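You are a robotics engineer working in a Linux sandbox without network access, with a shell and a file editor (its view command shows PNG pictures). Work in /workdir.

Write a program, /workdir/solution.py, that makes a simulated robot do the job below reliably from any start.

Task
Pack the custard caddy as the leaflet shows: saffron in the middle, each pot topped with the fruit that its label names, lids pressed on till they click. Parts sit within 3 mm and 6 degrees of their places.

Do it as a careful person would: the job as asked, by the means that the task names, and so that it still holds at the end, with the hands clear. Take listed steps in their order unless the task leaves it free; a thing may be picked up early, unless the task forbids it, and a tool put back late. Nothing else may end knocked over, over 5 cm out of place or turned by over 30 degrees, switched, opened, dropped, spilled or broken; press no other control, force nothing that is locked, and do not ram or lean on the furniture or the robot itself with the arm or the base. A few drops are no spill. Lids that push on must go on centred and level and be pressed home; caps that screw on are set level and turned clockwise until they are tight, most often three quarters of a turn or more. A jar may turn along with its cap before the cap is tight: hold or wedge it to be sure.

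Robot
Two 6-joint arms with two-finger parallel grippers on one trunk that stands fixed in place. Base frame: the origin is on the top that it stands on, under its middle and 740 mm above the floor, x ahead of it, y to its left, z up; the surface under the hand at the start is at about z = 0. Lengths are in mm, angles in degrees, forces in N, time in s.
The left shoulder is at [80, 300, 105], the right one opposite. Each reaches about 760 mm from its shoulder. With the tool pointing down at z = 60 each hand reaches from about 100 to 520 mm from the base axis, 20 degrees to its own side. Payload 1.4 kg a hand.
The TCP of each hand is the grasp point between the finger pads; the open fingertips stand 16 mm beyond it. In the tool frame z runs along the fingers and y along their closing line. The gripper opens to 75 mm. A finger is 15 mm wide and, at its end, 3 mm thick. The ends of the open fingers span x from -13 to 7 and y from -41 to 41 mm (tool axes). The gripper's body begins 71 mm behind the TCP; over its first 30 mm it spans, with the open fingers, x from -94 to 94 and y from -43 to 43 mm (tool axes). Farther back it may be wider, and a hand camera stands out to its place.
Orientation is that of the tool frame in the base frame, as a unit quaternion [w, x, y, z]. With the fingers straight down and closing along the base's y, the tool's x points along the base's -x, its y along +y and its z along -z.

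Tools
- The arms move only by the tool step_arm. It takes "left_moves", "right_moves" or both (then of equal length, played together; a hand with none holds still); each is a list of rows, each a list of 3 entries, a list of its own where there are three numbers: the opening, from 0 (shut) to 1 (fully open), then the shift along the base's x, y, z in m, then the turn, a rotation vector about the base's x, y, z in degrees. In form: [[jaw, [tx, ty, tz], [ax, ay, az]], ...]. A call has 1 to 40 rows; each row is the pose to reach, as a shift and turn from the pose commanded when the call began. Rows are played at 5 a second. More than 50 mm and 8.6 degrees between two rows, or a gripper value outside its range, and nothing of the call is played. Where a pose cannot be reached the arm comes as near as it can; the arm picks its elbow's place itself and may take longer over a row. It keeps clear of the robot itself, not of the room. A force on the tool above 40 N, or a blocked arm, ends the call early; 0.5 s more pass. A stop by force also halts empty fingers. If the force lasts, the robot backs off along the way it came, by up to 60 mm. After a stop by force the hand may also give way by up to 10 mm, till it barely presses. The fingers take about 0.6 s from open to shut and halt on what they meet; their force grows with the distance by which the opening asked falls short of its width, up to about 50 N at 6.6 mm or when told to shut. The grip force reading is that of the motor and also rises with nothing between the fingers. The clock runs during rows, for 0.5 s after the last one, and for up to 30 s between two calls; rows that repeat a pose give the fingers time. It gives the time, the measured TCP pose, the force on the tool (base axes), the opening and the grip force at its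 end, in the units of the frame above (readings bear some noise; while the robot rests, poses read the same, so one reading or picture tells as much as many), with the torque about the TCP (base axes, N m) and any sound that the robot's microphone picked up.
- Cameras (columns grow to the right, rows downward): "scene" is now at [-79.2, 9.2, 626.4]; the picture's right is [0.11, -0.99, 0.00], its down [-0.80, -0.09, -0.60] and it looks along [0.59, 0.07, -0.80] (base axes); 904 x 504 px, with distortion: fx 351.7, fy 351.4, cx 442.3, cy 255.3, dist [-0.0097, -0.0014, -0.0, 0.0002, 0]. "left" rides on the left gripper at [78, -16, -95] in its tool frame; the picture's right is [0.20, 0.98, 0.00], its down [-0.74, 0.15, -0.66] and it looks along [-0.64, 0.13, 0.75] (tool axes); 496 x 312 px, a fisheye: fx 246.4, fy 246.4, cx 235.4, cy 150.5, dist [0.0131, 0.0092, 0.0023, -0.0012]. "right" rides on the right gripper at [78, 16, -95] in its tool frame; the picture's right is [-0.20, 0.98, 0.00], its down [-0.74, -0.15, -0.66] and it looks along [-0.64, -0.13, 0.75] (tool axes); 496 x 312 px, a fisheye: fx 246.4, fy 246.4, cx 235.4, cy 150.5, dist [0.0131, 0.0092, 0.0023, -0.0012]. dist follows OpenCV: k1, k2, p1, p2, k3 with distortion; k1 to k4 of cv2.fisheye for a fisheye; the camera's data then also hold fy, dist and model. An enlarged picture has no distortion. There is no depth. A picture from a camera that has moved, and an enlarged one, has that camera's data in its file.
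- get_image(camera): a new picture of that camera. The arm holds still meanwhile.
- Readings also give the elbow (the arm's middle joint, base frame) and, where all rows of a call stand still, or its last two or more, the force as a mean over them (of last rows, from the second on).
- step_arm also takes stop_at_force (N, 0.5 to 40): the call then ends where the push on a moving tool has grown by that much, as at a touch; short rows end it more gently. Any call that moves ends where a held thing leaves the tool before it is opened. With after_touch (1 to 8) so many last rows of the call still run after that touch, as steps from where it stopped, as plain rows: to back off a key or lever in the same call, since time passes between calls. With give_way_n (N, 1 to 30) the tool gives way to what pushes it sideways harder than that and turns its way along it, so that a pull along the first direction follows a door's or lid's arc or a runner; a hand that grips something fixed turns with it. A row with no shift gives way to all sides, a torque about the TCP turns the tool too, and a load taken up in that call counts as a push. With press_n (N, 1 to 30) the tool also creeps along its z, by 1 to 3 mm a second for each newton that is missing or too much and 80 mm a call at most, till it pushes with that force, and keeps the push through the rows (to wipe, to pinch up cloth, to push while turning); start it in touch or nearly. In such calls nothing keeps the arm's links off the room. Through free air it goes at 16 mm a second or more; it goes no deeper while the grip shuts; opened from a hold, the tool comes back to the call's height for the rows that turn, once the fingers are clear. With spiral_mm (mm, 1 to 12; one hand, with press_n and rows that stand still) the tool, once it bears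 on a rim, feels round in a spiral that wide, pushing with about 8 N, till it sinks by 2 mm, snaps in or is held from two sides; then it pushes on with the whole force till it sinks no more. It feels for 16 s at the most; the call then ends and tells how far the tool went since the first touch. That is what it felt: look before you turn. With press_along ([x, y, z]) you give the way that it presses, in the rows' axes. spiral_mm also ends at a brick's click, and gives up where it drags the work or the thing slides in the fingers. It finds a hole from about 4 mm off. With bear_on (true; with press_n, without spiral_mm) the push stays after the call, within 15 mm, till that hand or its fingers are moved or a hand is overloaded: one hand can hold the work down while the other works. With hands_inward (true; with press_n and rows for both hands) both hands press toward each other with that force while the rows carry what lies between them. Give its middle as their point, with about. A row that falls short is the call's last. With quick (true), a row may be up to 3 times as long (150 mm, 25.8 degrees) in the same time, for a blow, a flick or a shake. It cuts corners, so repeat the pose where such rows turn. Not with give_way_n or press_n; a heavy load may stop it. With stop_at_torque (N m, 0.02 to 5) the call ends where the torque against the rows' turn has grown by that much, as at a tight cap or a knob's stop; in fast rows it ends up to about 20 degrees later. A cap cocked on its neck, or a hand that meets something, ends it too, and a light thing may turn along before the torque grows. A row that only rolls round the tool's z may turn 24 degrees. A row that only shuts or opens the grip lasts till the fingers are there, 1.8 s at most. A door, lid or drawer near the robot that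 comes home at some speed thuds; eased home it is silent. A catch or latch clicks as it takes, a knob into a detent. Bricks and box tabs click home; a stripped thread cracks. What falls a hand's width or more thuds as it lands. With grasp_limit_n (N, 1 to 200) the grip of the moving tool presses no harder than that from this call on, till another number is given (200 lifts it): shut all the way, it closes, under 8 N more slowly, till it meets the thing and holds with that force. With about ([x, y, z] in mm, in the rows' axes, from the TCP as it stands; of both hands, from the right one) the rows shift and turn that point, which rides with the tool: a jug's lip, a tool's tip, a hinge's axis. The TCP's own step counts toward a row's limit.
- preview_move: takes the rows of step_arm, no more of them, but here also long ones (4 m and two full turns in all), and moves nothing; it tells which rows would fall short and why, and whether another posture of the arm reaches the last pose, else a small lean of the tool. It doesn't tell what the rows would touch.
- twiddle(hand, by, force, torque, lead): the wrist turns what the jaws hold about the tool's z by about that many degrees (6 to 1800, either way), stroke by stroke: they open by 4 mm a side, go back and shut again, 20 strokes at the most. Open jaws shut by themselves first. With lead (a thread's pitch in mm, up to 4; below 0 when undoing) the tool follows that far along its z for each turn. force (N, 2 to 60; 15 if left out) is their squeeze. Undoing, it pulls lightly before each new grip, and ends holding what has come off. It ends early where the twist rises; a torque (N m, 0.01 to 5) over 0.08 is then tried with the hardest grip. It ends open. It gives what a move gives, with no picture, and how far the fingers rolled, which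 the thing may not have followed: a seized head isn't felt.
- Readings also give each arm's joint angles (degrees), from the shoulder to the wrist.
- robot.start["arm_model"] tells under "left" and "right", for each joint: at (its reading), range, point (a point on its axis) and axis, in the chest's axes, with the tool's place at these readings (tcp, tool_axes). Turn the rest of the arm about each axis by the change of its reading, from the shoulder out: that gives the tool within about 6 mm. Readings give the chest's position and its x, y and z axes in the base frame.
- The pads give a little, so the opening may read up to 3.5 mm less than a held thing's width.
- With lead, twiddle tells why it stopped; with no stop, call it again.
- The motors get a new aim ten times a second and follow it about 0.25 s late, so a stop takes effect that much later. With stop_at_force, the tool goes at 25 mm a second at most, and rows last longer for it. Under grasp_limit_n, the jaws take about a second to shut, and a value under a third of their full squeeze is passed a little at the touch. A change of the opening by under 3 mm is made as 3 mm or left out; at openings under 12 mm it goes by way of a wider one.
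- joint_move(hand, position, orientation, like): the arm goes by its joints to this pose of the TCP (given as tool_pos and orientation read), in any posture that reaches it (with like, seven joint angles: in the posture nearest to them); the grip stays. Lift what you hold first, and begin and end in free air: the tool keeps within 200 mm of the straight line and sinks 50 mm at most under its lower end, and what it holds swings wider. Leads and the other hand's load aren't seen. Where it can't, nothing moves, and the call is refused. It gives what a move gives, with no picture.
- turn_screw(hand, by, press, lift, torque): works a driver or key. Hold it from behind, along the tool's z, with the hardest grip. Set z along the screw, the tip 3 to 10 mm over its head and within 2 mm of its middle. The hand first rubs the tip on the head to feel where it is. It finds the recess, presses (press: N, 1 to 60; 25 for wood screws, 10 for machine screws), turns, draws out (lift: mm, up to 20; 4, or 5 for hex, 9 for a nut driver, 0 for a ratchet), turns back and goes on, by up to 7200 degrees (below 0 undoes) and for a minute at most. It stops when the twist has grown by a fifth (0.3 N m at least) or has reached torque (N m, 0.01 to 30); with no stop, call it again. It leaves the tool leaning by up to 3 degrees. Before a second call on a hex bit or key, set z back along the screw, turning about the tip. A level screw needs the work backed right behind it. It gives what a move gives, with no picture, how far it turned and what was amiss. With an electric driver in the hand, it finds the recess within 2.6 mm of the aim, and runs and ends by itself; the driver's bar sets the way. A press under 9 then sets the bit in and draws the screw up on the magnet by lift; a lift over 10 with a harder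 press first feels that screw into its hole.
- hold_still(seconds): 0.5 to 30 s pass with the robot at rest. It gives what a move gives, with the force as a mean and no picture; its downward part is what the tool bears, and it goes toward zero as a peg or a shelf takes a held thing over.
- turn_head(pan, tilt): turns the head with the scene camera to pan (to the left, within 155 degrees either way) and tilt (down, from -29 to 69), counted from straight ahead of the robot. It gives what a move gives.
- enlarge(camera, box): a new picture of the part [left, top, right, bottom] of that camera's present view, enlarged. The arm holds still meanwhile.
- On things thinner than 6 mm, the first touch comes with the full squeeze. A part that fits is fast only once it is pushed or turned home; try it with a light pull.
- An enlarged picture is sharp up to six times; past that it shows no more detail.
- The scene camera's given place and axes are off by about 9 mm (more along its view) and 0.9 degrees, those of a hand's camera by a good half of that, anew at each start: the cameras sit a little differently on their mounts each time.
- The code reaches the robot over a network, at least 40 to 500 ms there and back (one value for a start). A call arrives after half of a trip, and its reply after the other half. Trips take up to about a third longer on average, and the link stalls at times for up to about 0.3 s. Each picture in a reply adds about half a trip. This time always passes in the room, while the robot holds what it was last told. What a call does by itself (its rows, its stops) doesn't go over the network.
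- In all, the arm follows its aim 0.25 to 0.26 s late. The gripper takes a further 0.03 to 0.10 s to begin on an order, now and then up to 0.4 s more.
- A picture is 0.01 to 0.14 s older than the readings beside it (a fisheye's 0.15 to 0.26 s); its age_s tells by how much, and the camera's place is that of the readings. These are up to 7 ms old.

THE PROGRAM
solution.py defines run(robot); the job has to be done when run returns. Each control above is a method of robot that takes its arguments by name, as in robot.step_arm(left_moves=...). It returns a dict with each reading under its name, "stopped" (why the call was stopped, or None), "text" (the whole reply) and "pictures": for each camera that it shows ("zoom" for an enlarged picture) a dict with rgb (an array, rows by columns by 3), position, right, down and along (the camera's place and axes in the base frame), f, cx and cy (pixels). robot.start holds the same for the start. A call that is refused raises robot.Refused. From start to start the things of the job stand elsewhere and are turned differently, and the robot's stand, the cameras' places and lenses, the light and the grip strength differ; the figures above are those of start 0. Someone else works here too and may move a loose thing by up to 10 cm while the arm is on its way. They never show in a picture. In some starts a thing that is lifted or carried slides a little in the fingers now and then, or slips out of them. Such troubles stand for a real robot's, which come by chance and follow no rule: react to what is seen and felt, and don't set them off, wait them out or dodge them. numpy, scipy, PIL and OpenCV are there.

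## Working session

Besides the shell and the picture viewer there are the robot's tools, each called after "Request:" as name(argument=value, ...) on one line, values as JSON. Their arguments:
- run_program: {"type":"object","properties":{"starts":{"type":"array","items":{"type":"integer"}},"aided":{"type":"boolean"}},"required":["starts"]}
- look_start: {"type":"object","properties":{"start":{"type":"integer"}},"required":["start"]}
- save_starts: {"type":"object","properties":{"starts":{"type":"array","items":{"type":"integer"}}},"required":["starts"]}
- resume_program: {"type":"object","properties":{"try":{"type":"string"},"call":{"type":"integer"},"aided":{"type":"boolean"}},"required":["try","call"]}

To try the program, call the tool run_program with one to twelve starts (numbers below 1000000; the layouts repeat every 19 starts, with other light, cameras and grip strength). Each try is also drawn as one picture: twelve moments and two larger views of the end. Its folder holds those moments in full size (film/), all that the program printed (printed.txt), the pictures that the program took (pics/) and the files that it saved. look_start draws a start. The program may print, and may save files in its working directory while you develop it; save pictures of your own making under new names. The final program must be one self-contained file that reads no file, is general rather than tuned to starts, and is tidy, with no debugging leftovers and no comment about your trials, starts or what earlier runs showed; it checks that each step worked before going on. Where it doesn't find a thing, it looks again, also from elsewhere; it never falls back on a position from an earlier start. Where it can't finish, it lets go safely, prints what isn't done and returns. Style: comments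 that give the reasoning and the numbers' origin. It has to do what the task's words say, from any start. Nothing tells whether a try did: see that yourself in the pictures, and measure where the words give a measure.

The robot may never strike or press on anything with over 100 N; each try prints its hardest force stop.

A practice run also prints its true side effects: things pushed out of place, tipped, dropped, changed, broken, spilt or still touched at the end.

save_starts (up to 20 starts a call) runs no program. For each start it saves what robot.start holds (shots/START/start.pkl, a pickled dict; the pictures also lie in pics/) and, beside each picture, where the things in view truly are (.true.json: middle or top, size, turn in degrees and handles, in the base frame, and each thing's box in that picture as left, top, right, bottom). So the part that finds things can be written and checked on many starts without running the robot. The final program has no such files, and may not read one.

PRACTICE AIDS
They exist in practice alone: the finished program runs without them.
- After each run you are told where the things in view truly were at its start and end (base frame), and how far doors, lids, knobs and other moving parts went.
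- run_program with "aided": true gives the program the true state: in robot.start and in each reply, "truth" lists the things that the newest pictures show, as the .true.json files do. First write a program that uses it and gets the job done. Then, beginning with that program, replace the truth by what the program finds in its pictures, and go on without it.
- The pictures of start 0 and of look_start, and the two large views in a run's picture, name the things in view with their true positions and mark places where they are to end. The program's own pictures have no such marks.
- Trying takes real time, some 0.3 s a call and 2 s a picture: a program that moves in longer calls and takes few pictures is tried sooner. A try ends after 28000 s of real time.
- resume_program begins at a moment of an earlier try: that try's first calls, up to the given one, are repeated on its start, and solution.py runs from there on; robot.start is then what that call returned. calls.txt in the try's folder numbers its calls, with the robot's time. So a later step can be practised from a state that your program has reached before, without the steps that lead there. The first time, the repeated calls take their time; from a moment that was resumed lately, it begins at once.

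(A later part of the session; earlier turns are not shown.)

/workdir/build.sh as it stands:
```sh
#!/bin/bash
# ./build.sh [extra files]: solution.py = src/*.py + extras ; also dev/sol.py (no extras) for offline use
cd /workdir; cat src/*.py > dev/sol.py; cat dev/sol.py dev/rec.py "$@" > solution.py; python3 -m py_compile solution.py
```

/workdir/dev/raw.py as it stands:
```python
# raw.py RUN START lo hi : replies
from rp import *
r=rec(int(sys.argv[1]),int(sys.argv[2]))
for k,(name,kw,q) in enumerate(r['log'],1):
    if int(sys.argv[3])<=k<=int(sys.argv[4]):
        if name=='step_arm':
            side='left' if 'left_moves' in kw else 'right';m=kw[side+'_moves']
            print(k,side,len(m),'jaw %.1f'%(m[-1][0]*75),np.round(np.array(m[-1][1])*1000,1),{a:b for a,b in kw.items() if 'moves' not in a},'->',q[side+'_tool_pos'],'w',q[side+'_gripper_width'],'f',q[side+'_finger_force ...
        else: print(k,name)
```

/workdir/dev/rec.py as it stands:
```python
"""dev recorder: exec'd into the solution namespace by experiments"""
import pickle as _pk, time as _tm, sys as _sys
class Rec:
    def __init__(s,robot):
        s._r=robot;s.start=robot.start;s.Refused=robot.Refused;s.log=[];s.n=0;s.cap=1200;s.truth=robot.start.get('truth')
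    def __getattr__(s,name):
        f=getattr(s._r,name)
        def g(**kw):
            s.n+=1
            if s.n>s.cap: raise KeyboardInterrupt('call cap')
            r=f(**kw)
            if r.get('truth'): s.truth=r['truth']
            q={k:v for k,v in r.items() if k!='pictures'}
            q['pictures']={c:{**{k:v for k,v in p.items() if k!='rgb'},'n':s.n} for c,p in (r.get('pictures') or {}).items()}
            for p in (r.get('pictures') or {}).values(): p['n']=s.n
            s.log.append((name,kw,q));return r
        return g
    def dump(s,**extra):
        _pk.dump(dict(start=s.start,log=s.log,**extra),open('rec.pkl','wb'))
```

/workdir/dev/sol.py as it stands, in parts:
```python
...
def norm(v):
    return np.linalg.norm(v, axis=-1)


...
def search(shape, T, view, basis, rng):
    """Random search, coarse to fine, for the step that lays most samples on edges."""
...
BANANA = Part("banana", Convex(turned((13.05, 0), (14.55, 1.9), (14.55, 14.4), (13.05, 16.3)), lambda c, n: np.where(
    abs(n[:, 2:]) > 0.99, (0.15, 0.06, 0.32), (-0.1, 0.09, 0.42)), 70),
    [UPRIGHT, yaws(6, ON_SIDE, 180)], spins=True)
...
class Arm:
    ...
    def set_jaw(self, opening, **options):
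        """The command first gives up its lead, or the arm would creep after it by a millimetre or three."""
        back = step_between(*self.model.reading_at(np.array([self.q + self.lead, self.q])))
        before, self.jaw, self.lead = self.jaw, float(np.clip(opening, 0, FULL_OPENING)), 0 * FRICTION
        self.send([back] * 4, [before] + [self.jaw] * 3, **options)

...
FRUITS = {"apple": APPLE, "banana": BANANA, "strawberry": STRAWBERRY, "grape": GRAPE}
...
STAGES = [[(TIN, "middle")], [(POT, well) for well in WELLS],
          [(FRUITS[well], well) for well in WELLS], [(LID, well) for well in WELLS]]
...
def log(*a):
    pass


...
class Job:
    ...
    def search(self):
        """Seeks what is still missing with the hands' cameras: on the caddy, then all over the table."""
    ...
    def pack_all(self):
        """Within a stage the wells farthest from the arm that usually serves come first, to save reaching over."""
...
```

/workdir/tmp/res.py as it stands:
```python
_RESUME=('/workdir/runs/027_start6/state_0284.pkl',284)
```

```bash
cd /workdir/dev; python3 raw.py 32 223 260 270;  python3 raw.py 32 223 326 331; python3 raw.py 32 218 269 287; grep -h -A0 "gripped" ../runs/032*/trace.txt | awk '{print $4,$6}' | sort -n | awk '{printf "%s/%s ",$1,$2}'
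```

```text
260 enlarge
261 left 4 jaw 24.0 [-1.7  0.5 -3. ] {'grasp_limit_n': 3} -> [459.0, 167.4, 24.4] w 26.1 f 1.6 F [0.0, -0.2, -0.5]  
262 left 8 jaw 24.0 [ 1.3  1.1 44.5] {} -> [460.2, 168.6, 65.4] w 26.1 f 1.7 F [0.1, -0.5, -0.5]  
263 enlarge
264 left 21 jaw 24.0 [-148.1    4.5   -2.9] {} -> [313.5, 172.8, 65.3] w 26.1 f 2.3 F [1.0, -0.5, -0.5]  
265 left 21 jaw 24.0 [-110.1  -15.7  -19. ] {} -> [203.2, 157.6, 48.9] w 26.1 f 2.4 F [0.0, -0.1, -0.5]  
266 left 2 jaw 24.0 [-2.3 -0.1 -1.3] {} -> [200.8, 157.4, 47.9] w 26.1 f 1.9 F [-0.5, -0.7, -1.2]  
267 left 6 jaw 24.0 [ -1.5  -1.9 -27.4] {} -> [203.1, 154.6, 27.7] w 23.5 f 0.0 F [0.0, 0.4, 0.8]  stopped in row 6 (left hand): the held thing left the tool; the comman
268 left 18 jaw 24.0 [  1.3   1.4 107.5] {} -> [205.4, 155.6, 132.2] w 23.5 f 0.0 F [0.4, 0.7, -0.5]  
269 left 16 jaw 24.0 [ 52.  217.4 201.9] {} -> [256.5, 371.9, 333.5] w 23.5 f 0.4 F [1.5, 0.2, 2.3]  
270 enlarge
326 enlarge
327 left 4 jaw 24.0 [-0.3  1.   0. ] {'grasp_limit_n': 3} -> [323.5, 89.8, 47.9] w 27.5 f 1.7 F [-0.3, 0.6, 2.6]  
328 left 8 jaw 24.0 [ 1.1  0.3 44.2] {} -> [325.7, 85.2, 79.0] w 23.8 f 3.2 F [-0.4, 1.0, -2.9]  stopped in row 6 (left hand): the held thing left the tool; the comman
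329 left 10 jaw 24.0 [ 0.6  0.9 58.9] {} -> [325.8, 86.4, 132.7] w 23.8 f 3.2 F [0.0, -0.5, -1.1]  
330 left 13 jaw 24.0 [-67.8 285.9 200. ] {} -> [259.4, 373.4, 335.3] w 23.8 f 3.0 F [2.0, -0.2, -0.6]  
331 enlarge
269 enlarge
270 right 4 jaw 24.0 [-1.1 -1.  -0.2] {'grasp_limit_n': 3} -> [291.9, -138.0, 30.7] w 24.6 f 1.7 F [0.7, 0.4, 0.5]  
271 right 8 jaw 24.0 [ 1.7 -0.3 43.6] {} -> [293.1, -138.8, 71.0] w 25.1 f 2.9 F [0.3, 0.2, -0.1]  
272 enlarge
273 right 21 jaw 24.0 [96.6 93.6 19. ] {} -> [390.5, -45.2, 96.7] w 25.1 f 3.1 F [0.9, -0.1, 0.5]  
274 enlarge
275 enlarge
276 right 4 jaw 24.0 [ 0.6  1.1 -7.5] {} -> [391.3, -43.8, 84.6] w 25.1 f 2.8 F [1.4, 0.8, 0.2]  
277 enlarge
278 enlarge
279 right 4 jaw 24.0 [ -0.7   1.7 -11.9] {} -> [391.2, -43.0, 75.6] w 25.1 f 3.3 F [0.5, 0.4, 0.6]  
280 enlarge
281 right 4 jaw 33.5 [1.8 0.3 1.9] {} -> [392.0, -43.1, 75.6] w 34.0 f 0.1 F [-0.5, 0.3, -0.6]  
282 enlarge
283 enlarge
284 right 4 jaw 24.0 [0. 0. 0.] {'grasp_limit_n': 3} -> [392.4, -42.7, 76.0] w 24.0 f 4.5 F [-0.2, -0.7, -0.5]  stopped in row 4 (right hand): the held thing left the tool; the comma
285 right 3 jaw 24.0 [-2.5 -0.9  3.3] {} -> [391.3, -43.2, 77.0] w 24.0 f 4.1 F [3.0, 1.5, -0.6]  
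286 enlarge
287 right 4 jaw 33.5 [ 0.8 -0.1 -0.9] {} -> [391.0, -43.7, 76.8] w 33.2 f 0.0 F [-0.2, -0.2, -0.6]  
/ / / / / / / / / / / / / / / / / / / / / / / / / / / / / / / / / / / / / / / / / / / / / / / / / / / / / / / / / / / / / / / / / / / / / / / / / / / / / / / / / / / / / / / / / / / / / / / / / / / / / / / / / / / / / / / / / / / / / / / / / / / / / / / / / / / / / / / / / / / / / / / / / / / / / / / / / / / / / / / / / / / / / / / / / / / / / / / / / / / / / / banana/be banana/be banana/be banana/be banana/be banana/be banana/be 20.0/5.8 20.5/6.4 20.5/6.8 20.7/5.7 20.7/6.2 20.7/6.9 21.2/3.0 21.2/4.6 21.5/2.0 21.5/5.4 21.9/4.9 21.9/6.1 22.0/5.2 22.4/2.8 22.6/3.0 22.8/3.2 23.0/5.6 23.1/1.9 23.2/2.6 23.8/4.4 24.0/4.1 24.0/4.5 24.1/4.9 24.3/3.8 24.4/3.6 24.4/4.1 24.6/1.7 25.4/2.7 25.6/1.9 25.7/2.6 25.8/17.4 25.8/2.1 25.8/2.4 25.8/2.4 25.9/2.0 26.0/2.3 26.1/1.6 27.0/3.1 27.5/0.8 27.5/1.7 28.8/4.2 28.9/4.4 29.2/5.6 29.3/7.3 29.4/2.5 29.4/3.7 29.4/6.1 29.5/6.6 29.9/2.6 30.0/4.5 30.0/5.1 30.0/5.2 30.1/4.8 30.2/4.2 34.6/20.1 34.7/16.2 34.7/16.9 34.8/17.1 34.8/17.4 34.8/19.3 34.8/19.4 34.8/19.8 34.9/19.3 35.0/16.4 35.0/16.4 35.1/15.8 35.1/19.3 35.3/6.8 35.4/4.8 35.4/5.4 35.4/6.1 35.4/6.3 35.4/7.1 35.5/3.9 35.5/4.9 35.5/5.3 35.5/6.0 35.5/6.4 35.6/2.8 35.6/3.1 35.6/3.1 35.6/3.7 35.6/4.2 35.7/2.2 35.7/3.0 35.8/3.5 35.9/6.3 55.0/17.0 55.0/17.0 55.0/17.6 55.1/16.2 55.1/16.9 55.1/18.1 55.1/18.3 55.1/19.4 55.1/19.7 55.1/19.7 55.2/16.0 55.2/16.3 55.2/17.0 55.2/17.4 55.2/17.6 55.2/18.5 55.2/18.8 55.2/19.0 55.2/19.6 55.2/19.7 55.2/19.7 55.3/16.1 55.4/16.1 55.4/16.1 55.4/16.4 55.4/16.4 55.4/16.5 55.4/16.7 55.4/17.0 55.4/17.3 55.4/17.4 55.4/17.4 55.4/18.4 55.4/18.8 55.4/18.8 55.4/19.2 55.5/17.9 55.5/18.4 55.5/18.8 55.5/19.3 55.5/19.8 55.5/19.8 55.5/20.0 55.6/16.2 55.6/16.5 55.6/17.1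 55.6/18.2 55.6/18.6 55.6/18.8 56.8/5.0 56.8/5.3 56.8/5.9 57.3/2.9 57.4/4.7 57.4/6.4 57.5/3.1 57.5/3.2 57.5/3.4 57.5/3.9 57.5/3.9 57.5/7.2 57.6/4.1 57.6/5.5 57.7/3.4 57.7/3.6 57.7/3.7 57.7/3.8 57.7/3.9 57.7/4.4 57.7/4.6 57.7/4.7 57.7/5.5 57.8/3.5 57.8/4.0 57.8/4.0 57.8/4.4 57.8/5.0 57.8/5.2 57.8/6.1 57.9/3.9 57.9/3.9 57.9/4.1 57.9/4.6 57.9/5.2 58.0/4.4 58.0/4.8 58.0/4.9 58.0/4.9 58.0/4.9 
```

```bash
cd /workdir; grep -n -i "strawberry\|TROUBLE" runs/032_start221/trace.txt | cut -d: -f2- | cut -c1-210 | head -60
```

```text
41 TROUBLE the caddy isn't where it was
55 TROUBLE the caddy isn't where it was
69 TROUBLE the caddy isn't where it was
83 TROUBLE the caddy isn't where it was
211 plan pot strawberry cost 4.7 left final (True, True, 0) lean 15 at [327. 516.  34.]
293 plan strawberry strawberry cost 7.8 left final (True, False, 0) lean 15 at [ 229. -136.   15.]
296 inspect strawberry sc 0.64 sh 1.00 d [ 0.  -2.   0.3] [ 0.   0.  -1.9] tilt 0
298 inspect strawberry sc 0.76 sh 1.00 d [-0.7  0.2 -0.5] [ 0.   0.  -0.6] tilt 0
301 inspect strawberry sc 0.70 sh 1.00 d [-0.6  0.3 -0.1] [ 0.   0.  -0.6] tilt 0
304 in hand strawberry sc 0.78 sh 0.60 d [-0.2  1.  -0.5] [-0.   0.   1.8] tilt 0 (0.78 0.80)
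308 in hand strawberry sc 0.74 sh 0.63 d [ 0.2 -1.  -0.4] [ 0.  -0.   1.8] tilt 0 (0.74 0.82)
311 in hand strawberry sc 0.76 sh 0.63 d [ 0.2 -1.  -0.4] [-0.  -0.   1.4] tilt 0 (0.76 0.79)
318 placed strawberry sc 0.79 sh 0.87 d [-0.9 -2.  -0. ] [ 0.   0.  -5.6] tilt 0 (0.79 0.80) TRUE tilt 0 z [55.0, 84.0] local [-48.6 -49.7  69. ] yaw 1 seen [-47.1 -50.5  69.7] yaw -5
324 placed strawberry sc 0.73 sh 0.87 d [-0.1 -1.1 -0.1] [ 0.   0.  -1.7] tilt 0 (0.73 0.72) TRUE tilt 0 z [55.0, 84.0] local [-50.1 -47.9  69. ] yaw 6 seen [-48.2 -50.   69.7] yaw -2
328 placed strawberry sc 0.72 sh 1.00 d [ 2.   0.2 -0. ] [0.  0.  9.3] tilt 0 (0.72 0.70) TRUE tilt 0 z [55.0, 84.0] local [-50.1 -47.9  69. ] yaw 6 seen [-49.9 -48.2  69.7] yaw 7
328 plan strawberry strawberry cost 11.2 left final (True, False, 1) lean 15 at [322. 153.  70.]
330 inspect strawberry sc 0.75 sh 1.00 d [ 0.2 -0.6 -0.1] [ 0.  0. -9.] tilt 0
333 inspect strawberry sc 0.73 sh 1.00 d [-0.9 -0.  -0.1] [ 0.  -0.  -1.7] tilt 0
337 inspect strawberry sc 0.75 sh 1.00 d [-0.7  0.3 -0.2] [ 0.  -0.  -0.8] tilt 0
340 in hand strawberry sc 0.62 sh 0.66 d [ 4.2  0.8 -4.6] [ 0. -0. -3.] tilt 1 (0.51 0.62)
342 in hand strawberry sc 0.67 sh 0.64 d [ 0.2  0.3 -0.1] [-0.  -0.   0.1] tilt 0 (0.67 0.67)
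345 in hand strawberry sc 0.64 sh 0.64 d [ 0.1  0.3 -0.1] [ 0.   0.  -0.3] tilt 0 (0.64 0.65)
351 placed strawberry sc 0.71 sh 1.00 d [-1.7 -0.5 -0.1] [ 0.  0. 17.] tilt 0 (0.71 0.71) TRUE tilt 0 z [55.0, 84.0] local [-48.  -52.6  69. ] yaw 14 seen [-48.4 -51.6  69.7] yaw 17
355 placed strawberry sc 0.81 sh 1.00 d [-2.8 -0.8 -0. ] [0.  0.  2.1] tilt 0 (0.81 0.80) TRUE tilt 0 z [55.0, 84.0] local [-48.  -52.6  69. ] yaw 14 seen [-47.8 -52.5  69.7] yaw 19
355 plan strawberry strawberry cost 9.2 left final (True, False, 2) lean 0 at [317. 152.  70.]
357 inspect strawberry sc 0.86 sh 1.00 d [ 1.2 -0.7 -0.1] [0.  0.  0.2] tilt 0
360 inspect strawberry sc 0.82 sh 1.00 d [-0.9  1.3 -0.1] [ 0.   0.  -0.7] tilt 0
366 inspect strawberry sc 0.82 sh 1.00 d [-0.2  0.  -0.1] [-0.  -0.   0.3] tilt 0
369 in hand strawberry sc 0.73 sh 0.61 d [-0.1  0.3 -0.4] [ 0.   0.  -0.2] tilt 0 (0.73 0.77)
371 in hand strawberry sc 0.74 sh 0.61 d [-0.1  0.3 -0.3] [-0.   0.  -0.2] tilt 0 (0.74 0.78)
374 in hand strawberry sc 0.81 sh 0.61 d [-0.2  0.2 -0.3] [-0.  -0.  -0.9] tilt 0 (0.81 0.81)
381 placed strawberry sc 0.81 sh 1.00 d [ 0.5 -1.3 -0.1] [ 0.   0.  -0.2] tilt 0 (0.81 0.81) TRUE tilt 0 z [55.0, 84.0] local [-47.7 -49.4  69. ] yaw -5 seen [-48.1 -49.3  69.7] yaw -0
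385 placed strawberry sc 0.81 sh 1.00 d [ 0.4 -1.7 -0. ] [ 0.   0.  -0.6] tilt 0 (0.81 0.80) TRUE tilt 0 z [55.0, 84.0] local [-47.7 -49.4  69. ] yaw -5 seen [-47.7 -49.3  69.7] yaw -1
492 plan lid strawberry cost 5.1 right final (True, True, 0) lean 30 at [ 528. -253.   28.]
```

```bash
cd /workdir/dev; python3 raw.py 32 221 300 370 | grep -v enlarge | cut -c1-200; grep "gripped\|caddy" ../runs/032_start221/trace.txt | awk '$1<100' | cut -c1-150
```

```text
300 left 6 jaw 50.0 [ -1.9  -6.  -24.3] {} -> [216.1, -128.9, 27.7] w 50.5 f 0.1 F [-2.3, 5.6, -0.8]  
302 left 4 jaw 0.0 [ 0.1 -0.7  4. ] {'grasp_limit_n': 3} -> [216.0, -128.5, 28.2] w 30.0 f 4.5 F [-0.7, 1.0, 0.6]  
303 left 8 jaw 0.0 [ 1.4  0.2 44.6] {} -> [216.4, -128.9, 68.2] w 30.0 f 4.6 F [-0.2, 0.7, -1.3]  
305 left 21 jaw 0.0 [ 63.2 134.1  52.1] {} -> [279.8, 4.4, 122.7] w 30.0 f 4.4 F [1.1, -0.5, -0.1]  
306 left 21 jaw 0.0 [ 20.5 137.8 -14.7] {} -> [299.8, 142.4, 108.2] w 30.0 f 4.1 F [1.5, -0.1, 0.7]  
307 left 4 jaw 0.0 [ 0.2 17.5 -4.1] {} -> [301.0, 159.9, 104.9] w 30.0 f 3.8 F [1.2, -0.7, 0.2]  
310 left 4 jaw 0.0 [ -0.    0.5 -13.1] {} -> [301.2, 160.1, 95.1] w 30.0 f 4.7 F [0.2, -0.2, 0.6]  
313 left 4 jaw 0.0 [ -0.9  -0.9 -16. ] {} -> [300.9, 160.0, 78.7] w 30.0 f 4.9 F [0.0, 0.8, 0.3]  
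314 left 3 jaw 0.0 [-1.5 -0.3  2.8] {} -> [300.0, 159.8, 79.2] w 30.0 f 4.3 F [0.3, 0.3, -0.7]  
316 left 4 jaw 35.0 [ 1.6 -0.4 -1.3] {} -> [300.3, 159.6, 79.1] w 35.0 f 0.0 F [0.6, -0.4, 0.5]  
319 left 4 jaw 0.0 [0. 0. 0.] {'grasp_limit_n': 3} -> [300.4, 159.6, 79.1] w 27.5 f 0.8 F [-0.5, -0.1, 0.3]  
320 left 5 jaw 0.0 [2.8 1.6 2. ] {} -> [302.4, 160.6, 80.3] w 26.8 f 6.7 F [-0.3, 0.7, 0.0]  
322 left 4 jaw 35.0 [-1.1 -0.5 -0.3] {} -> [302.5, 160.3, 80.3] w 34.8 f 0.0 F [-0.3, -0.5, -0.2]  
325 left 8 jaw 35.0 [ 0.8  0.7 43.6] {} -> [303.6, 160.6, 122.2] w 34.8 f 0.0 F [-0.7, -0.8, -0.7]  
326 left 8 jaw 35.0 [13.8 28.  -5.8] {} -> [317.0, 188.8, 119.9] w 34.8 f 0.1 F [0.2, -0.3, 1.0]  
329 left 11 jaw 38.0 [-36.4 -32.3  56.6] {} -> [279.9, 157.2, 172.5] w 37.8 f 0.1 F [0.6, 0.2, -0.4]  
331 left 4 jaw 38.0 [ 17.    3.9 -47.4] {} -> [296.5, 160.9, 129.4] w 37.8 f 0.1 F [-0.2, -0.4, 0.2]  
334 left 6 jaw 38.0 [  3.4   0.6 -26.4] {} -> [300.5, 161.1, 102.5] w 37.8 f 0.0 F [-0.2, -0.7, -0.4]  
335 left 3 jaw 38.0 [ 2.  -0.9  6.9] {} -> [301.2, 160.5, 104.7] w 37.8 f 0.1 F [0.2, 0.6, 0.0]  
336 left 6 jaw 38.0 [  1.8   1.8 -28.3] {} -> [304.4, 161.2, 80.9] w 37.8 f 0.1 F [-0.4, 0.1, 0.1]  
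338 left 4 jaw 0.0 [ 0.8 -0.8  1.5] {'grasp_limit_n': 3} -> [304.9, 161.0, 80.4] w 25.8 f 17.4 F [-0.6, 0.0, 1.9]  
339 left 8 jaw 0.0 [ 0.8  0.7 43.6] {} -> [306.1, 162.2, 120.5] w 26.5 f 7.2 F [0.2, -0.3, -0.2]  
341 left 4 jaw 0.0 [ -6.6  -1.2 -13.7] {} -> [299.5, 160.8, 109.5] w 26.5 f 6.6 F [1.1, -0.8, 0.7]  
344 left 4 jaw 0.0 [ -1.1  -2.2 -14.5] {} -> [298.8, 159.3, 97.2] w 26.5 f 7.4 F [0.4, 0.5, -0.5]  
347 left 4 jaw 0.0 [  0.4   0.4 -11.6] {} -> [299.3, 159.1, 85.5] w 26.5 f 7.5 F [2.0, -1.8, 1.8]  
349 left 4 jaw 35.0 [ 0.7 -0.   1.6] {} -> [299.3, 159.3, 85.5] w 35.5 f 0.1 F [0.1, 0.2, 0.4]  
352 left 8 jaw 35.0 [ 0.7  0.8 43.5] {} -> [300.2, 160.1, 126.0] w 35.5 f 0.0 F [0.8, -0.8, -0.6]  
353 left 11 jaw 35.0 [17.9 29.  -7.5] {} -> [318.9, 189.6, 122.1] w 35.5 f 0.2 F [0.0, -0.5, -0.4]  
356 left 5 jaw 38.0 [-21.7 -29.8  23.6] {} -> [298.0, 159.5, 144.8] w 38.5 f 0.2 F [0.2, -0.4, -0.2]  
358 left 3 jaw 38.0 [  1.8  -1.7 -17.7] {} -> [298.5, 157.5, 130.7] w 38.5 f 0.1 F [-0.2, 0.6, -0.2]  
361 left 6 jaw 38.0 [  0.    0.7 -26.6] {} -> [297.8, 158.2, 103.1] w 38.5 f 0.1 F [1.7, -1.1, 1.7]  
362 left 3 jaw 38.0 [ 1.3 -0.4  3.1] {} -> [297.7, 157.6, 104.0] w 38.5 f 0.0 F [0.0, 1.4, 1.2]  
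363 left 3 jaw 38.0 [1.2 1.1 0.1] {} -> [300.1, 158.6, 104.3] w 38.5 f 0.0 F [-0.6, 0.1, -0.9]  
364 left 3 jaw 38.0 [-2.  -0.9  0.4] {} -> [299.1, 158.4, 104.1] w 38.5 f 0.1 F [0.8, 0.4, -0.4]  
365 left 6 jaw 38.0 [ -0.7  -1.  -25. ] {} -> [298.0, 158.4, 81.8] w 38.5 f 0.0 F [0.2, -0.7, 0.6]  
367 left 4 jaw 0.0 [0.8 0.9 2.3] {'grasp_limit_n': 3} -> [298.7, 158.1, 82.0] w 27.0 f 3.1 F [-1.2, -0.8, -0.5]  
368 left 8 jaw 0.0 [ 0.8  0.7 43.5] {} -> [298.6, 158.6, 123.2] w 27.0 f 3.7 F [0.0, -0.1, -1.0]  
370 left 7 jaw 0.0 [  5.1  -0.9 -18.6] {} -> [303.6, 158.8, 107.2] w 27.0 f 3.7 F [-0.7, 0.9, 0.3]  
18 caddy caddy sc 0.90 sh 0.77 d [-25.8   6.8 -14.7] [ 1.9  2.1 -2.5] tilt 3
21 caddy caddy sc 0.92 sh 0.83 d [ 2.1 -2.4  0.9] [-0.4 -0.2  0.2] tilt 0
24 caddy caddy sc 0.89 sh 0.93 d [-1.2  1.9 -0.4] [ 0.3  0.5 -0.1] tilt 1
27 caddy caddy sc 0.87 sh 0.84 d [ 0.6  0.2 -0.1] [-0.2 -0.1  0.3] tilt 0
30 caddy caddy sc 0.88 sh 0.87 d [ 0.6 -0.3  0.2] [-0.1 -0.1  0. ] tilt 0
33 caddy caddy sc 0.90 sh 0.88 d [ 0.1  1.  -0.6] [-0.   0.   0.4] tilt 0
35 caddy caddy sc 0.92 sh 0.84 d [-1.2 -1.2 -0.4] [-0.1  0.1 -0.1] tilt 0
37 caddy caddy sc 0.89 sh 0.84 d [-0.1  0.1 -0.5] [-0.1  0.1  0.1] tilt 0
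41 caddy caddy sc 0.22 sh 0.89 d [-15.5  29.8   2.3] [5.5 1.1 4.1] tilt 6
41 TROUBLE the caddy isn't where it was
55 caddy caddy sc 0.27 sh 0.88 d [-18.8  30.1   2.6] [5.6 0.6 2.7] tilt 6
55 TROUBLE the caddy isn't where it was
69 caddy caddy sc 0.28 sh 0.88 d [-18.4  29.8   2.5] [5.8 0.6 2.5] tilt 6
69 TROUBLE the caddy isn't where it was
83 caddy caddy sc 0.27 sh 0.89 d [-18.4  29.5   2.8] [5.6 0.4 2.5] tilt 6
83 TROUBLE the caddy isn't where it was
97 caddy caddy sc 0.84 sh 0.87 d [-33.2  24.4  11.6] [3.4 0.7 1.6] tilt 3
99 caddy caddy sc 0.79 sh 0.87 d [-1.8 -3.3 -2.8] [-1.   1.  -0.2] tilt 1
```

```bash
cd /workdir; grep " plan " runs/032_start224/trace.txt | cut -c1-100 | sed -n 5,11p; cat > tmp/x1.py <<'EOF'
_grip=Job.grip;_done=set()
def _g2(self,arm,thing,hold):
    if thing.shape not in _done and thing.shape in FRUITS.values():
        _done.add(thing.shape);rng=np.random.default_rng(1)
        for lim,tgt in ([(7,24),(5,24)] if thing.shape is BANANA else [(1,0),(2,0),(3,0),(3,hold.width-6),(1.5,hold.width-6)]):
            out=[]
            for k in range(7):
                arm.set_jaw(hold.width+rng.uniform(5,20));arm.set_jaw(tgt,grasp_limit_n=lim);r=arm.reply;a=(arm.opening,r[arm.side+'_finger_force'])
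                r=self.robot.hold_still(seconds=1);out.append('%.1f/%.1f>%.1f/%.1f%s'%(*a,r[arm.side+'_gripper_width'],r[arm.side+'_finger_force'],'!' if arm.reply['stopped'] else ''))
            log('X',thing.shape.name,lim,tgt,*out)
        arm.set_jaw(hold.width+8)
    _grip(self,arm,thing,hold)
Job.grip=_g2
def _experiment(job):
    del STAGES[3:]
    job.pack_all()
EOF
```

```text
163 plan pot strawberry cost 6.4 left final (True, True, 0) lean 22 at [502. 277.  33.]
189 plan apple apple cost 9.4 right final (True, False, 0) lean 30 at [ 500. -395.   15.]
208 plan apple apple cost 8.4 left final (True, False, 0) lean 8 at [180.  30.  11.]
241 plan strawberry strawberry cost 6.5 right final (True, False, 0) lean 15 at [ 206. -207.   15.]
277 plan banana banana cost 8.6 left final (True, True, 0) lean 15 at [257. 267.  18.]
309 plan grape grape cost 6.6 right final (True, True, 0) lean 15 at [ 449. -356.   21.]
341 plan lid apple cost 4.9 right final (True, True, 0) lean 22 at [ 380. -419.   29.]
```

```bash
cd /workdir; echo "_RESUME=('/workdir/runs/032_start224/state_0208.pkl',208)" > tmp/res.py; ./build.sh dev/trace.py tmp/res.py tmp/x1.py
```

```text
(no output)
```

Request:
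resume_program(try="032_start224", call=208, aided=true)

```text
start 224: the program ran to its end; ended at 953 s after 341 calls; force stops 0; side effects: fc banana broken; picture: runs/033_start224/film.png
truly, at the start (base frame, mm): custard caddy middle [335.0, -2.0, 15.0], turned -98.0 degrees; saffron tin middle [224.0, 179.0, 20.0], turned 83.0 degrees; custard pot middle [276.0, 440.0, 27.0], turned -172.0 degrees; custard pot middle [318.0, 271.0, 37.0], turned 90.0 degrees; custard pot middle [506.0, 282.0, 32.0], turned -33.0 degrees; custard pot middle [399.0, 268.0, 37.0], turned 116.0 degrees; ripe strawberry middle [210.0, -202.0, 14.0], turned 138.0 degrees; seedless grape middle [451.0, -350.0, 21.0], turned -53.0 degrees; apple piece middle [502.0, -389.0, 15.0], turned -103.0 degrees; banana slice middle [261.0, 272.0, 18.0], turned 102.0 degrees; dome lid middle [328.0, -249.0, 32.0], turned -87.0 degrees; dome lid middle [383.0, -414.0, 30.0], turned -5.0 degrees; dome lid middle [418.0, -271.0, 32.0], turned 90.0 degrees; dome lid middle [525.0, -293.0, 22.0], turned 17.0 degrees; pot board middle [368.0, 275.0, 5.0], turned -90.0 degrees; lid board middle [368.0, -275.0, 5.0], turned -90.0 degrees
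truly, at the end (base frame, mm): custard caddy middle [335.0, -2.0, 15.0], turned -98.0 degrees; saffron tin middle [337.0, -3.0, 31.0], turned -69.0 degrees; custard pot middle [379.0, -59.0, 38.0], turned 34.0 degrees; custard pot middle [280.0, -44.0, 38.0], turned -28.0 degrees; custard pot middle [294.0, 54.0, 38.0], turned -71.0 degrees; custard pot middle [393.0, 40.0, 38.0], turned 118.0 degrees; ripe strawberry middle [295.0, 53.0, 69.0], turned -90.0 degrees; seedless grape middle [451.0, -350.0, 21.0], turned -53.0 degrees; apple piece middle [393.0, 40.0, 66.0], turned -98.0 degrees; banana slice middle [262.0, 271.0, 18.0], turned 100.0 degrees; dome lid middle [328.0, -249.0, 32.0], turned -87.0 degrees; dome lid middle [383.0, -414.0, 30.0], turned -5.0 degrees; dome lid middle [418.0, -271.0, 32.0], turned 90.0 degrees; dome lid middle [525.0, -293.0, 22.0], turned 17.0 degrees; pot board middle [368.0, 275.0, 5.0], turned -90.0 degrees; lemon wedge middle [368.0, 182.0, 20.0], turned 175.0 degrees
^^^^^^^
  File "solution.py", line 1971, in take
    self.check_grasp(arm)
    ~~~~~~~~~~~~~~~~^^^^^
  File "solution.py", line 1890, in check_grasp
    raise Trouble("the %s doesn't sit in the fingers as it should" % part.name)
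<run_path>.Trouble: the banana doesn't sit in the fingers as it should

calls 549 real 417 cpu 9
```

```bash
cd /workdir; d=$(ls -d runs/033*); grep " X \|TROUBLE" $d/trace.txt
```

```text
239 X apple 1 0 35.4/5.2>35.4/5.5 35.4/4.5>35.4/5.9 35.0/6.2>35.4/5.6 35.4/5.3>35.4/5.4 35.9/1.9>35.9/2.2 35.6/4.1>35.6/3.6 35.9/1.0>35.9/1.4
260 X apple 2 0 35.4/6.6>35.4/6.1 35.4/6.3>35.4/5.6 35.9/1.9>35.9/2.0 35.4/6.2>35.4/6.6 35.4/5.8>35.4/5.9 35.4/6.1>35.4/6.1 35.4/5.2>35.4/5.6
281 X apple 3 0 35.9/2.4>35.9/2.3 35.2/7.1>35.2/6.7 35.2/7.0>35.2/6.4 35.9/2.4>35.9/2.4 35.6/4.4>35.6/4.3 35.4/5.5>35.4/5.2 35.4/6.5>35.4/6.4
302 X apple 3 30 35.9/2.5>35.9/2.2 35.4/6.4>35.4/6.7 35.4/5.6>35.4/5.1 35.4/6.9>35.4/6.6 35.2/6.1>35.2/6.6 35.2/7.0>35.2/7.0 35.9/2.2>35.9/2.7
323 X apple 1.5 30 35.4/5.2>35.4/4.9 35.4/5.0>35.4/4.9 35.9/1.1>35.9/1.7 35.4/6.1>35.4/5.6 35.9/1.9>35.9/2.1 35.4/5.5>35.4/5.5 35.4/5.8>35.4/5.5
375 X strawberry 1 0 30.8/0.8>30.8/1.3 30.1/1.6>30.1/2.1 30.6/1.7>30.6/1.2 29.4/4.7>29.4/4.4 30.6/1.6>30.6/1.7 29.9/2.8>29.9/2.2 28.1/6.1>28.3/5.6
396 X strawberry 2 0 29.7/1.5>29.7/1.5 28.5/4.9>28.5/4.6 29.2/3.0>29.2/2.6 28.3/5.7>28.3/5.5 29.0/3.3>29.0/3.4 28.8/4.1>28.8/4.0 29.2/2.5>29.2/2.0
417 X strawberry 3 0 27.6/6.9>27.6/6.2 29.0/2.3>29.0/2.0 28.5/3.0>28.5/2.4 29.0/2.0>29.0/1.4 28.5/3.0>28.5/3.0 27.8/5.7>27.8/5.9 28.5/2.8>28.5/3.3
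438 X strawberry 3 24 28.3/4.0>28.3/3.7 27.6/6.5>27.6/6.2 28.3/3.5>28.3/3.9 29.0/2.2>29.0/2.4 28.5/2.7>28.5/3.3 28.3/4.6>28.3/4.4 28.3/4.4>28.3/4.3
459 X strawberry 1.5 24 28.1/5.0>28.1/4.4 28.5/2.6>28.5/2.6 27.8/5.8>27.8/6.3 27.8/5.4>27.8/5.5 29.2/1.8>29.2/1.5 28.8/2.8>28.8/2.8 29.0/1.7>29.0/1.9
524 X banana 7 24 24.4/4.9>24.4/4.8 24.6/4.2>24.6/3.4 21.9/6.6>24.6/1.6! 22.5/4.1>22.8/4.5! 23.7/3.5>23.7/3.7 23.7/3.1>23.7/3.1 23.7/2.9>23.7/3.0!
545 X banana 5 24 25.1/1.3>24.6/0.1 23.5/0.1>23.5/0.1 24.6/0.2>24.6/0.3 23.5/0.1>23.5/0.0 23.5/0.0>23.5/0.1 22.5/0.7>22.5/0.7 23.7/0.1>23.7/0.1
```

```bash
cd /workdir
python3 - <<'EOF'
import re,glob
import numpy as np
for name in ('strawberry','grape','banana','apple'):
    print(name)
    for f in sorted(glob.glob('/workdir/runs/03[02]*/trace.txt')):
        out=[];cur=None
        for l in open(f):
            w=l.split()
            if len(w)<3: continue
            if w[1]=='plan':
                cur=w[2]
                if cur==name: out.append('| h%s l%s'%(re.search(r', (\d+)\) lean',l).group(1),re.search(r'lean (\S+)',l).group(1)))
            if cur!=name: continue
            if w[1]=='gripped': out.append('g%s/%s'%(w[3],w[5]))
            if w[1]=='placed' and 'local' in l:
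                t=np.array(re.search(r'local \[(.*?)\]',l).group(1).split(),float);s=np.array(re.search(r'seen \[(.*?)\]',l).group(1).split(),float)
                c=50*np.sign(t[:2]);out.append('%.1f(%.1f)'%(np.linalg.norm(s[:2]-c),np.linalg.norm(t[:2]-c)))
        print(' ',f.split('/')[-2][9:],' '.join(out))
EOF
```

```text
strawberry
  1 | h0 l8 | h4 l0 g29.6/4.4 0.9(2.1) 1.0(2.1)
  12 | h0 l15 g30.1/4.6 1.0(1.9) 1.5(1.9)
  13 | h0 l15 g30.1/5.1 0.4(3.3) 1.7(3.3)
  14 | h0 l15 g30.4/4.1 1.2(0.6) 0.4(0.6)
  15 | h0 l15 g30.0/2.5 1.6(1.2) g29.6/3.8 0.4(1.9) 2.1(1.9) | h2 l0 g30.0/5.9 1.7(1.6) 2.0(1.6)
  16 | h0 l15 g29.9/3.1 0.5(1.6) 1.2(1.6)
  17 | h0 l15 g30.1/4.2 2.1(2.7) g29.2/5.6 1.5(0.5) 1.6(0.5)
  18 | h0 l8 g29.6/4.6 1.1(1.8) 1.5(1.8)
  24 | h0 l0 g30.1/3.3 0.6(0.9) 0.9(0.9)
  28 | h0 l15 g27.4/6.0 1.4(1.1) 1.3(1.1)
  4 
  8 | h0 l15 g30.0/5.5 1.2(1.9) 0.7(1.9)
  213 | h0 l8 g28.8/4.2 0.9(0.6) 1.1(0.6)
  214 | h0 l0 g29.2/5.6 0.8(0.4) 1.2(0.4)
  215 | h0 l15 g28.9/4.4 0.6(0.5) 1.0(0.5)
  216 | h0 l0 g30.2/4.2 0.5(0.5) 0.7(0.5)
  217 | h0 l15 g30.0/5.1 0.6(1.8) 0.7(0.9)
  218 | h0 l15 g29.4/2.5 1.1(0.5) 0.9(0.5)
  219 | h0 l15 g29.9/2.6 0.7(3.5) 2.6(3.5) | h2 l0 g29.4/6.1 0.9(1.4) 1.2(1.4)
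  220 | h0 l15 g30.1/4.8 2.1(2.7) g29.5/6.6 1.2(1.8) 0.9(1.8)
  221 | h0 l15 g30.0/4.5 2.9(1.4) g27.5/0.8 1.8(2.1) 1.8(2.1) | h1 l15 g25.8/17.4 2.3(3.3) 3.3(3.3) | h2 l0 g27.0/3.1 2.0(2.4) 2.4(2.4)
  222 | h0 l15 g30.0/5.2 1.5(1.3) 0.6(1.3)
  223 
  224 | h0 l15 g29.4/3.7 1.9(0.9) 0.6(0.9)
grape
  1 | h4 l8 g22.2/2.4 0.6(1.1) 0.5(1.1)
  12 | h0 l15 g19.8/7.3 0.9(0.5) 0.5(0.5)
  13 | h0 l15 g20.4/5.4 3.1(2.7) g18.9/6.3 1.1(1.4) 1.2(1.4)
  14 | h0 l15 g20.1/6.7 0.4(0.8) 0.4(0.8)
  15 | h0 l15 g19.6/4.8 1.0(1.4) 1.3(1.4)
  16 | h0 l0 g21.8/4.9 1.1(2.4) 1.1(2.4)
  17 | h0 l15 g20.2/5.6 1.4(1.1) 1.4(1.1)
  18 | h0 l15 g20.1/6.3 1.0(0.5) 0.8(0.5)
  24 | h0 l15 g21.6/7.5 2.6(4.4) g23.0/2.0 1.4(1.6) 1.1(1.6)
  28 | h0 l15 g20.8/6.0 2.3(1.8) g21.1/2.9 1.4(2.7) 2.1(2.7) | h1 l15 g21.4/2.3 1.9(1.8) g21.1/3.5 1.2(1.8) 1.4(1.8)
  4 
  8 | h0 l15 g22.6/4.1 0.7(0.4) 0.3(0.4)
  213 | h0 l15 g22.0/5.2 1.1(1.1) 0.4(1.1)
  214 | h0 l15 g22.6/3.0 1.4(3.1) 2.0(3.1) | h1 l15 g20.7/6.2 1.7(1.8) g20.7/5.7 0.5(0.4) 0.9(0.4)
  215 | h0 l15 g22.4/2.8 1.3(1.3) 1.0(1.3)
  216 | h0 l15 g20.0/5.8 1.4(2.7) 1.6(2.7) | h1 l15 g21.5/5.4 0.4(0.5) 0.2(0.5)
  217 | h0 l15 g22.8/3.2 1.3(2.2) 1.7(2.2) | h1 l15 g23.1/1.9 0.3(0.4) 1.0(0.4)
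  218 | h0 l15 g20.5/6.8 0.6(0.5) 0.5(0.5)
  219 | h0 l15 g21.9/4.9 1.7(1.8) g20.7/6.9 0.6(0.6) 0.6(0.6)
  220 | h0 l15 g23.2/2.6 1.1(1.8) 1.3(1.8)
  221 | h0 l15 g21.2/3.0 1.8(1.0) g21.5/2.0 0.4(1.1) 1.2(1.1)
  222 | h0 l15 g20.5/6.4 1.0(0.6) 0.8(0.6)
  223 
  224 | h0 l15 g21.2/4.6 0.8(1.0) 0.7(1.0)
banana
  1 | h0 l8 g25.9/2.1 1.0(1.8) 0.6(1.8)
  12 | h0 l15 g24.8/3.9 1.4(0.4) 0.8(0.4)
  13 | h0 l15 g25.3/2.2 1.9(2.1) g23.6/5.2 0.6(0.8) 0.5(0.8)
  14 | h0 l75 g25.6/2.3 | h0 l15 g23.8/4.9 2.1(2.2) g23.8/4.3 0.6(0.9) 0.7(0.9)
  15 | h0 l15 g24.8/3.5 1.2(1.2) 0.4(1.2)
  16 | h0 l8 g22.5/21.0 | h0 l8 g22.5/6.2 0.8(0.7) 1.2(0.7)
  17 | h0 l15 g24.3/3.7 0.8(0.5) 0.9(0.5)
  18 | h0 l8 g24.3/3.9 0.8(1.8) 1.0(1.8)
  24 | h0 l15 g23.0/6.4 1.4(1.7) 0.9(1.7)
  28 | h0 l112 g26.1/2.0 1.3(1.8) 1.8(1.8)
  4 | h0 l45 | h0 l68 g23.9/5.0
  8 | h0 l15 g24.2/4.5 0.3(1.0) 1.0(1.0)
  213 | h0 l45 g24.4/3.6 | h0 l7 g25.6/1.9 1.3(0.7) 1.2(0.7)
  214 | h0 l15 g25.7/2.6 1.4(2.4) 1.1(2.4)
  215 | h0 l68 g24.3/3.8 | h0 l15 g25.4/2.7 1.6(2.4) 2.1(2.4) | h2 l22 g25.9/2.0 0.1(0.9) 0.7(0.9)
  216 | h0 l15 g25.8/2.4 0.9(0.5) 0.7(0.5)
  217 | h0 l15 g24.1/4.9 0.6(1.0) 0.2(1.0)
  218 | h0 l15 g24.6/1.7 2.1(2.5) g24.0/4.5 1.0(1.5) 2.4(1.5) | h2 l22 g24.0/4.1 | h0 l68 | h3 l120
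  219 | h0 l8 g23.0/5.6 1.4(1.9) 1.1(1.9)
  220 | h0 l22 g26.0/2.3 1.3(1.1) 0.5(1.1)
  221 | h0 l15 g25.8/2.4 1.6(1.2) g23.8/4.4 0.7(0.5) 0.5(0.5)
  222 | h0 l15 g25.8/2.1 0.4(0.8) 0.5(0.8)
  223 | h0 l75 g26.1/1.6 | h0 l75 | h0 l15 | h0 l30 g27.5/1.7 | h0 l120 | h0 l75 | h0 l75 g29.3/7.3 | h0 l15
  224 | h0 l15 g24.4/4.1 0.8(0.2) 0.3(0.2)
apple
  1 | h0 l8 g35.1/6.8 1.2(1.5) 0.9(1.5)
  12 | h0 l0 g35.4/7.0 | h0 l8 g35.4/6.7 0.5(1.2) 1.2(1.2)
  13 | h0 l15 g35.7/3.2 0.1(1.4) 0.7(1.4)
  14 | h1 l22 g35.7/2.8 1.1(1.7) 1.1(1.7)
  15 | h0 l30 g35.6/6.1 | h0 l15 g35.6/4.7 1.6(1.3) 1.3(1.3)
  16 | h0 l38 g35.5/6.0 | h0 l0 g35.8/2.3 1.0(0.8) 1.0(0.8)
  17 | h2 l8 g22.8/6.1 | h0 l22 g35.4/6.2 3.4(2.5) 2.7(2.5) | h2 l8 g35.2/7.0 0.1(0.5) 0.3(0.5)
  18 | h0 l22 g35.5/5.6 1.0(1.8) 2.4(1.8) | h0 l15 g35.5/3.2 1.1(0.5) 0.8(0.5)
  24 | h0 l0 g35.6/3.3 | h0 l8 g35.6/4.8 1.7(1.2) 1.6(1.2)
  28 | h0 l15 g35.6/4.1 | h0 l15 g35.6/2.7 0.8(1.1) 0.4(1.1)
  4 | h0 l15 g35.6/3.5 1.3(1.0) 1.3(1.0)
  8 | h0 l8 g35.5/3.0 0.5(1.1) 0.7(1.1)
  213 | h0 l15 g35.6/3.1 0.4(0.2) 0.1(0.2)
  214 | h0 l0 g35.5/4.9 | h0 l8 g35.5/6.0 0.2(0.6) 0.4(0.6)
  215 | h4 l30 g21.9/6.1 | h0 l0 g35.6/4.2 | h0 l15 g35.4/5.4 1.3(1.0) 0.7(1.0)
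  216 | h0 l22 g35.4/6.3 0.7(1.1) 0.3(1.1)
  217 | h0 l8 g35.8/3.5 0.3(0.6) 0.6(0.6)
  218 | h0 l15 g35.6/3.1 | h0 l15 g35.6/2.8 1.9(1.5) 1.3(1.5)
  219 | h0 l15 g35.9/6.3 | h0 l8 g35.5/5.3 0.9(1.4) 1.0(1.4)
  220 | h2 l0 g35.7/2.2 | h0 l15 g35.4/7.1 1.2(0.5) 0.8(0.5)
  221 | h0 l0 g35.5/3.9 | h0 l8 g35.5/6.4 1.3(1.2) 1.4(1.2)
  222 | h0 l15 g35.3/6.8 1.2(0.6) 1.0(0.6)
  223 | h1 l22 g35.7/3.0 2.0(2.7) 2.0(2.7) | h2 l8 g35.4/6.1 0.6(0.9) 0.7(0.9)
  224 | h0 l30 g35.6/3.7 | h0 l8 g35.4/4.8 0.9(1.2) 1.2(1.2)
```

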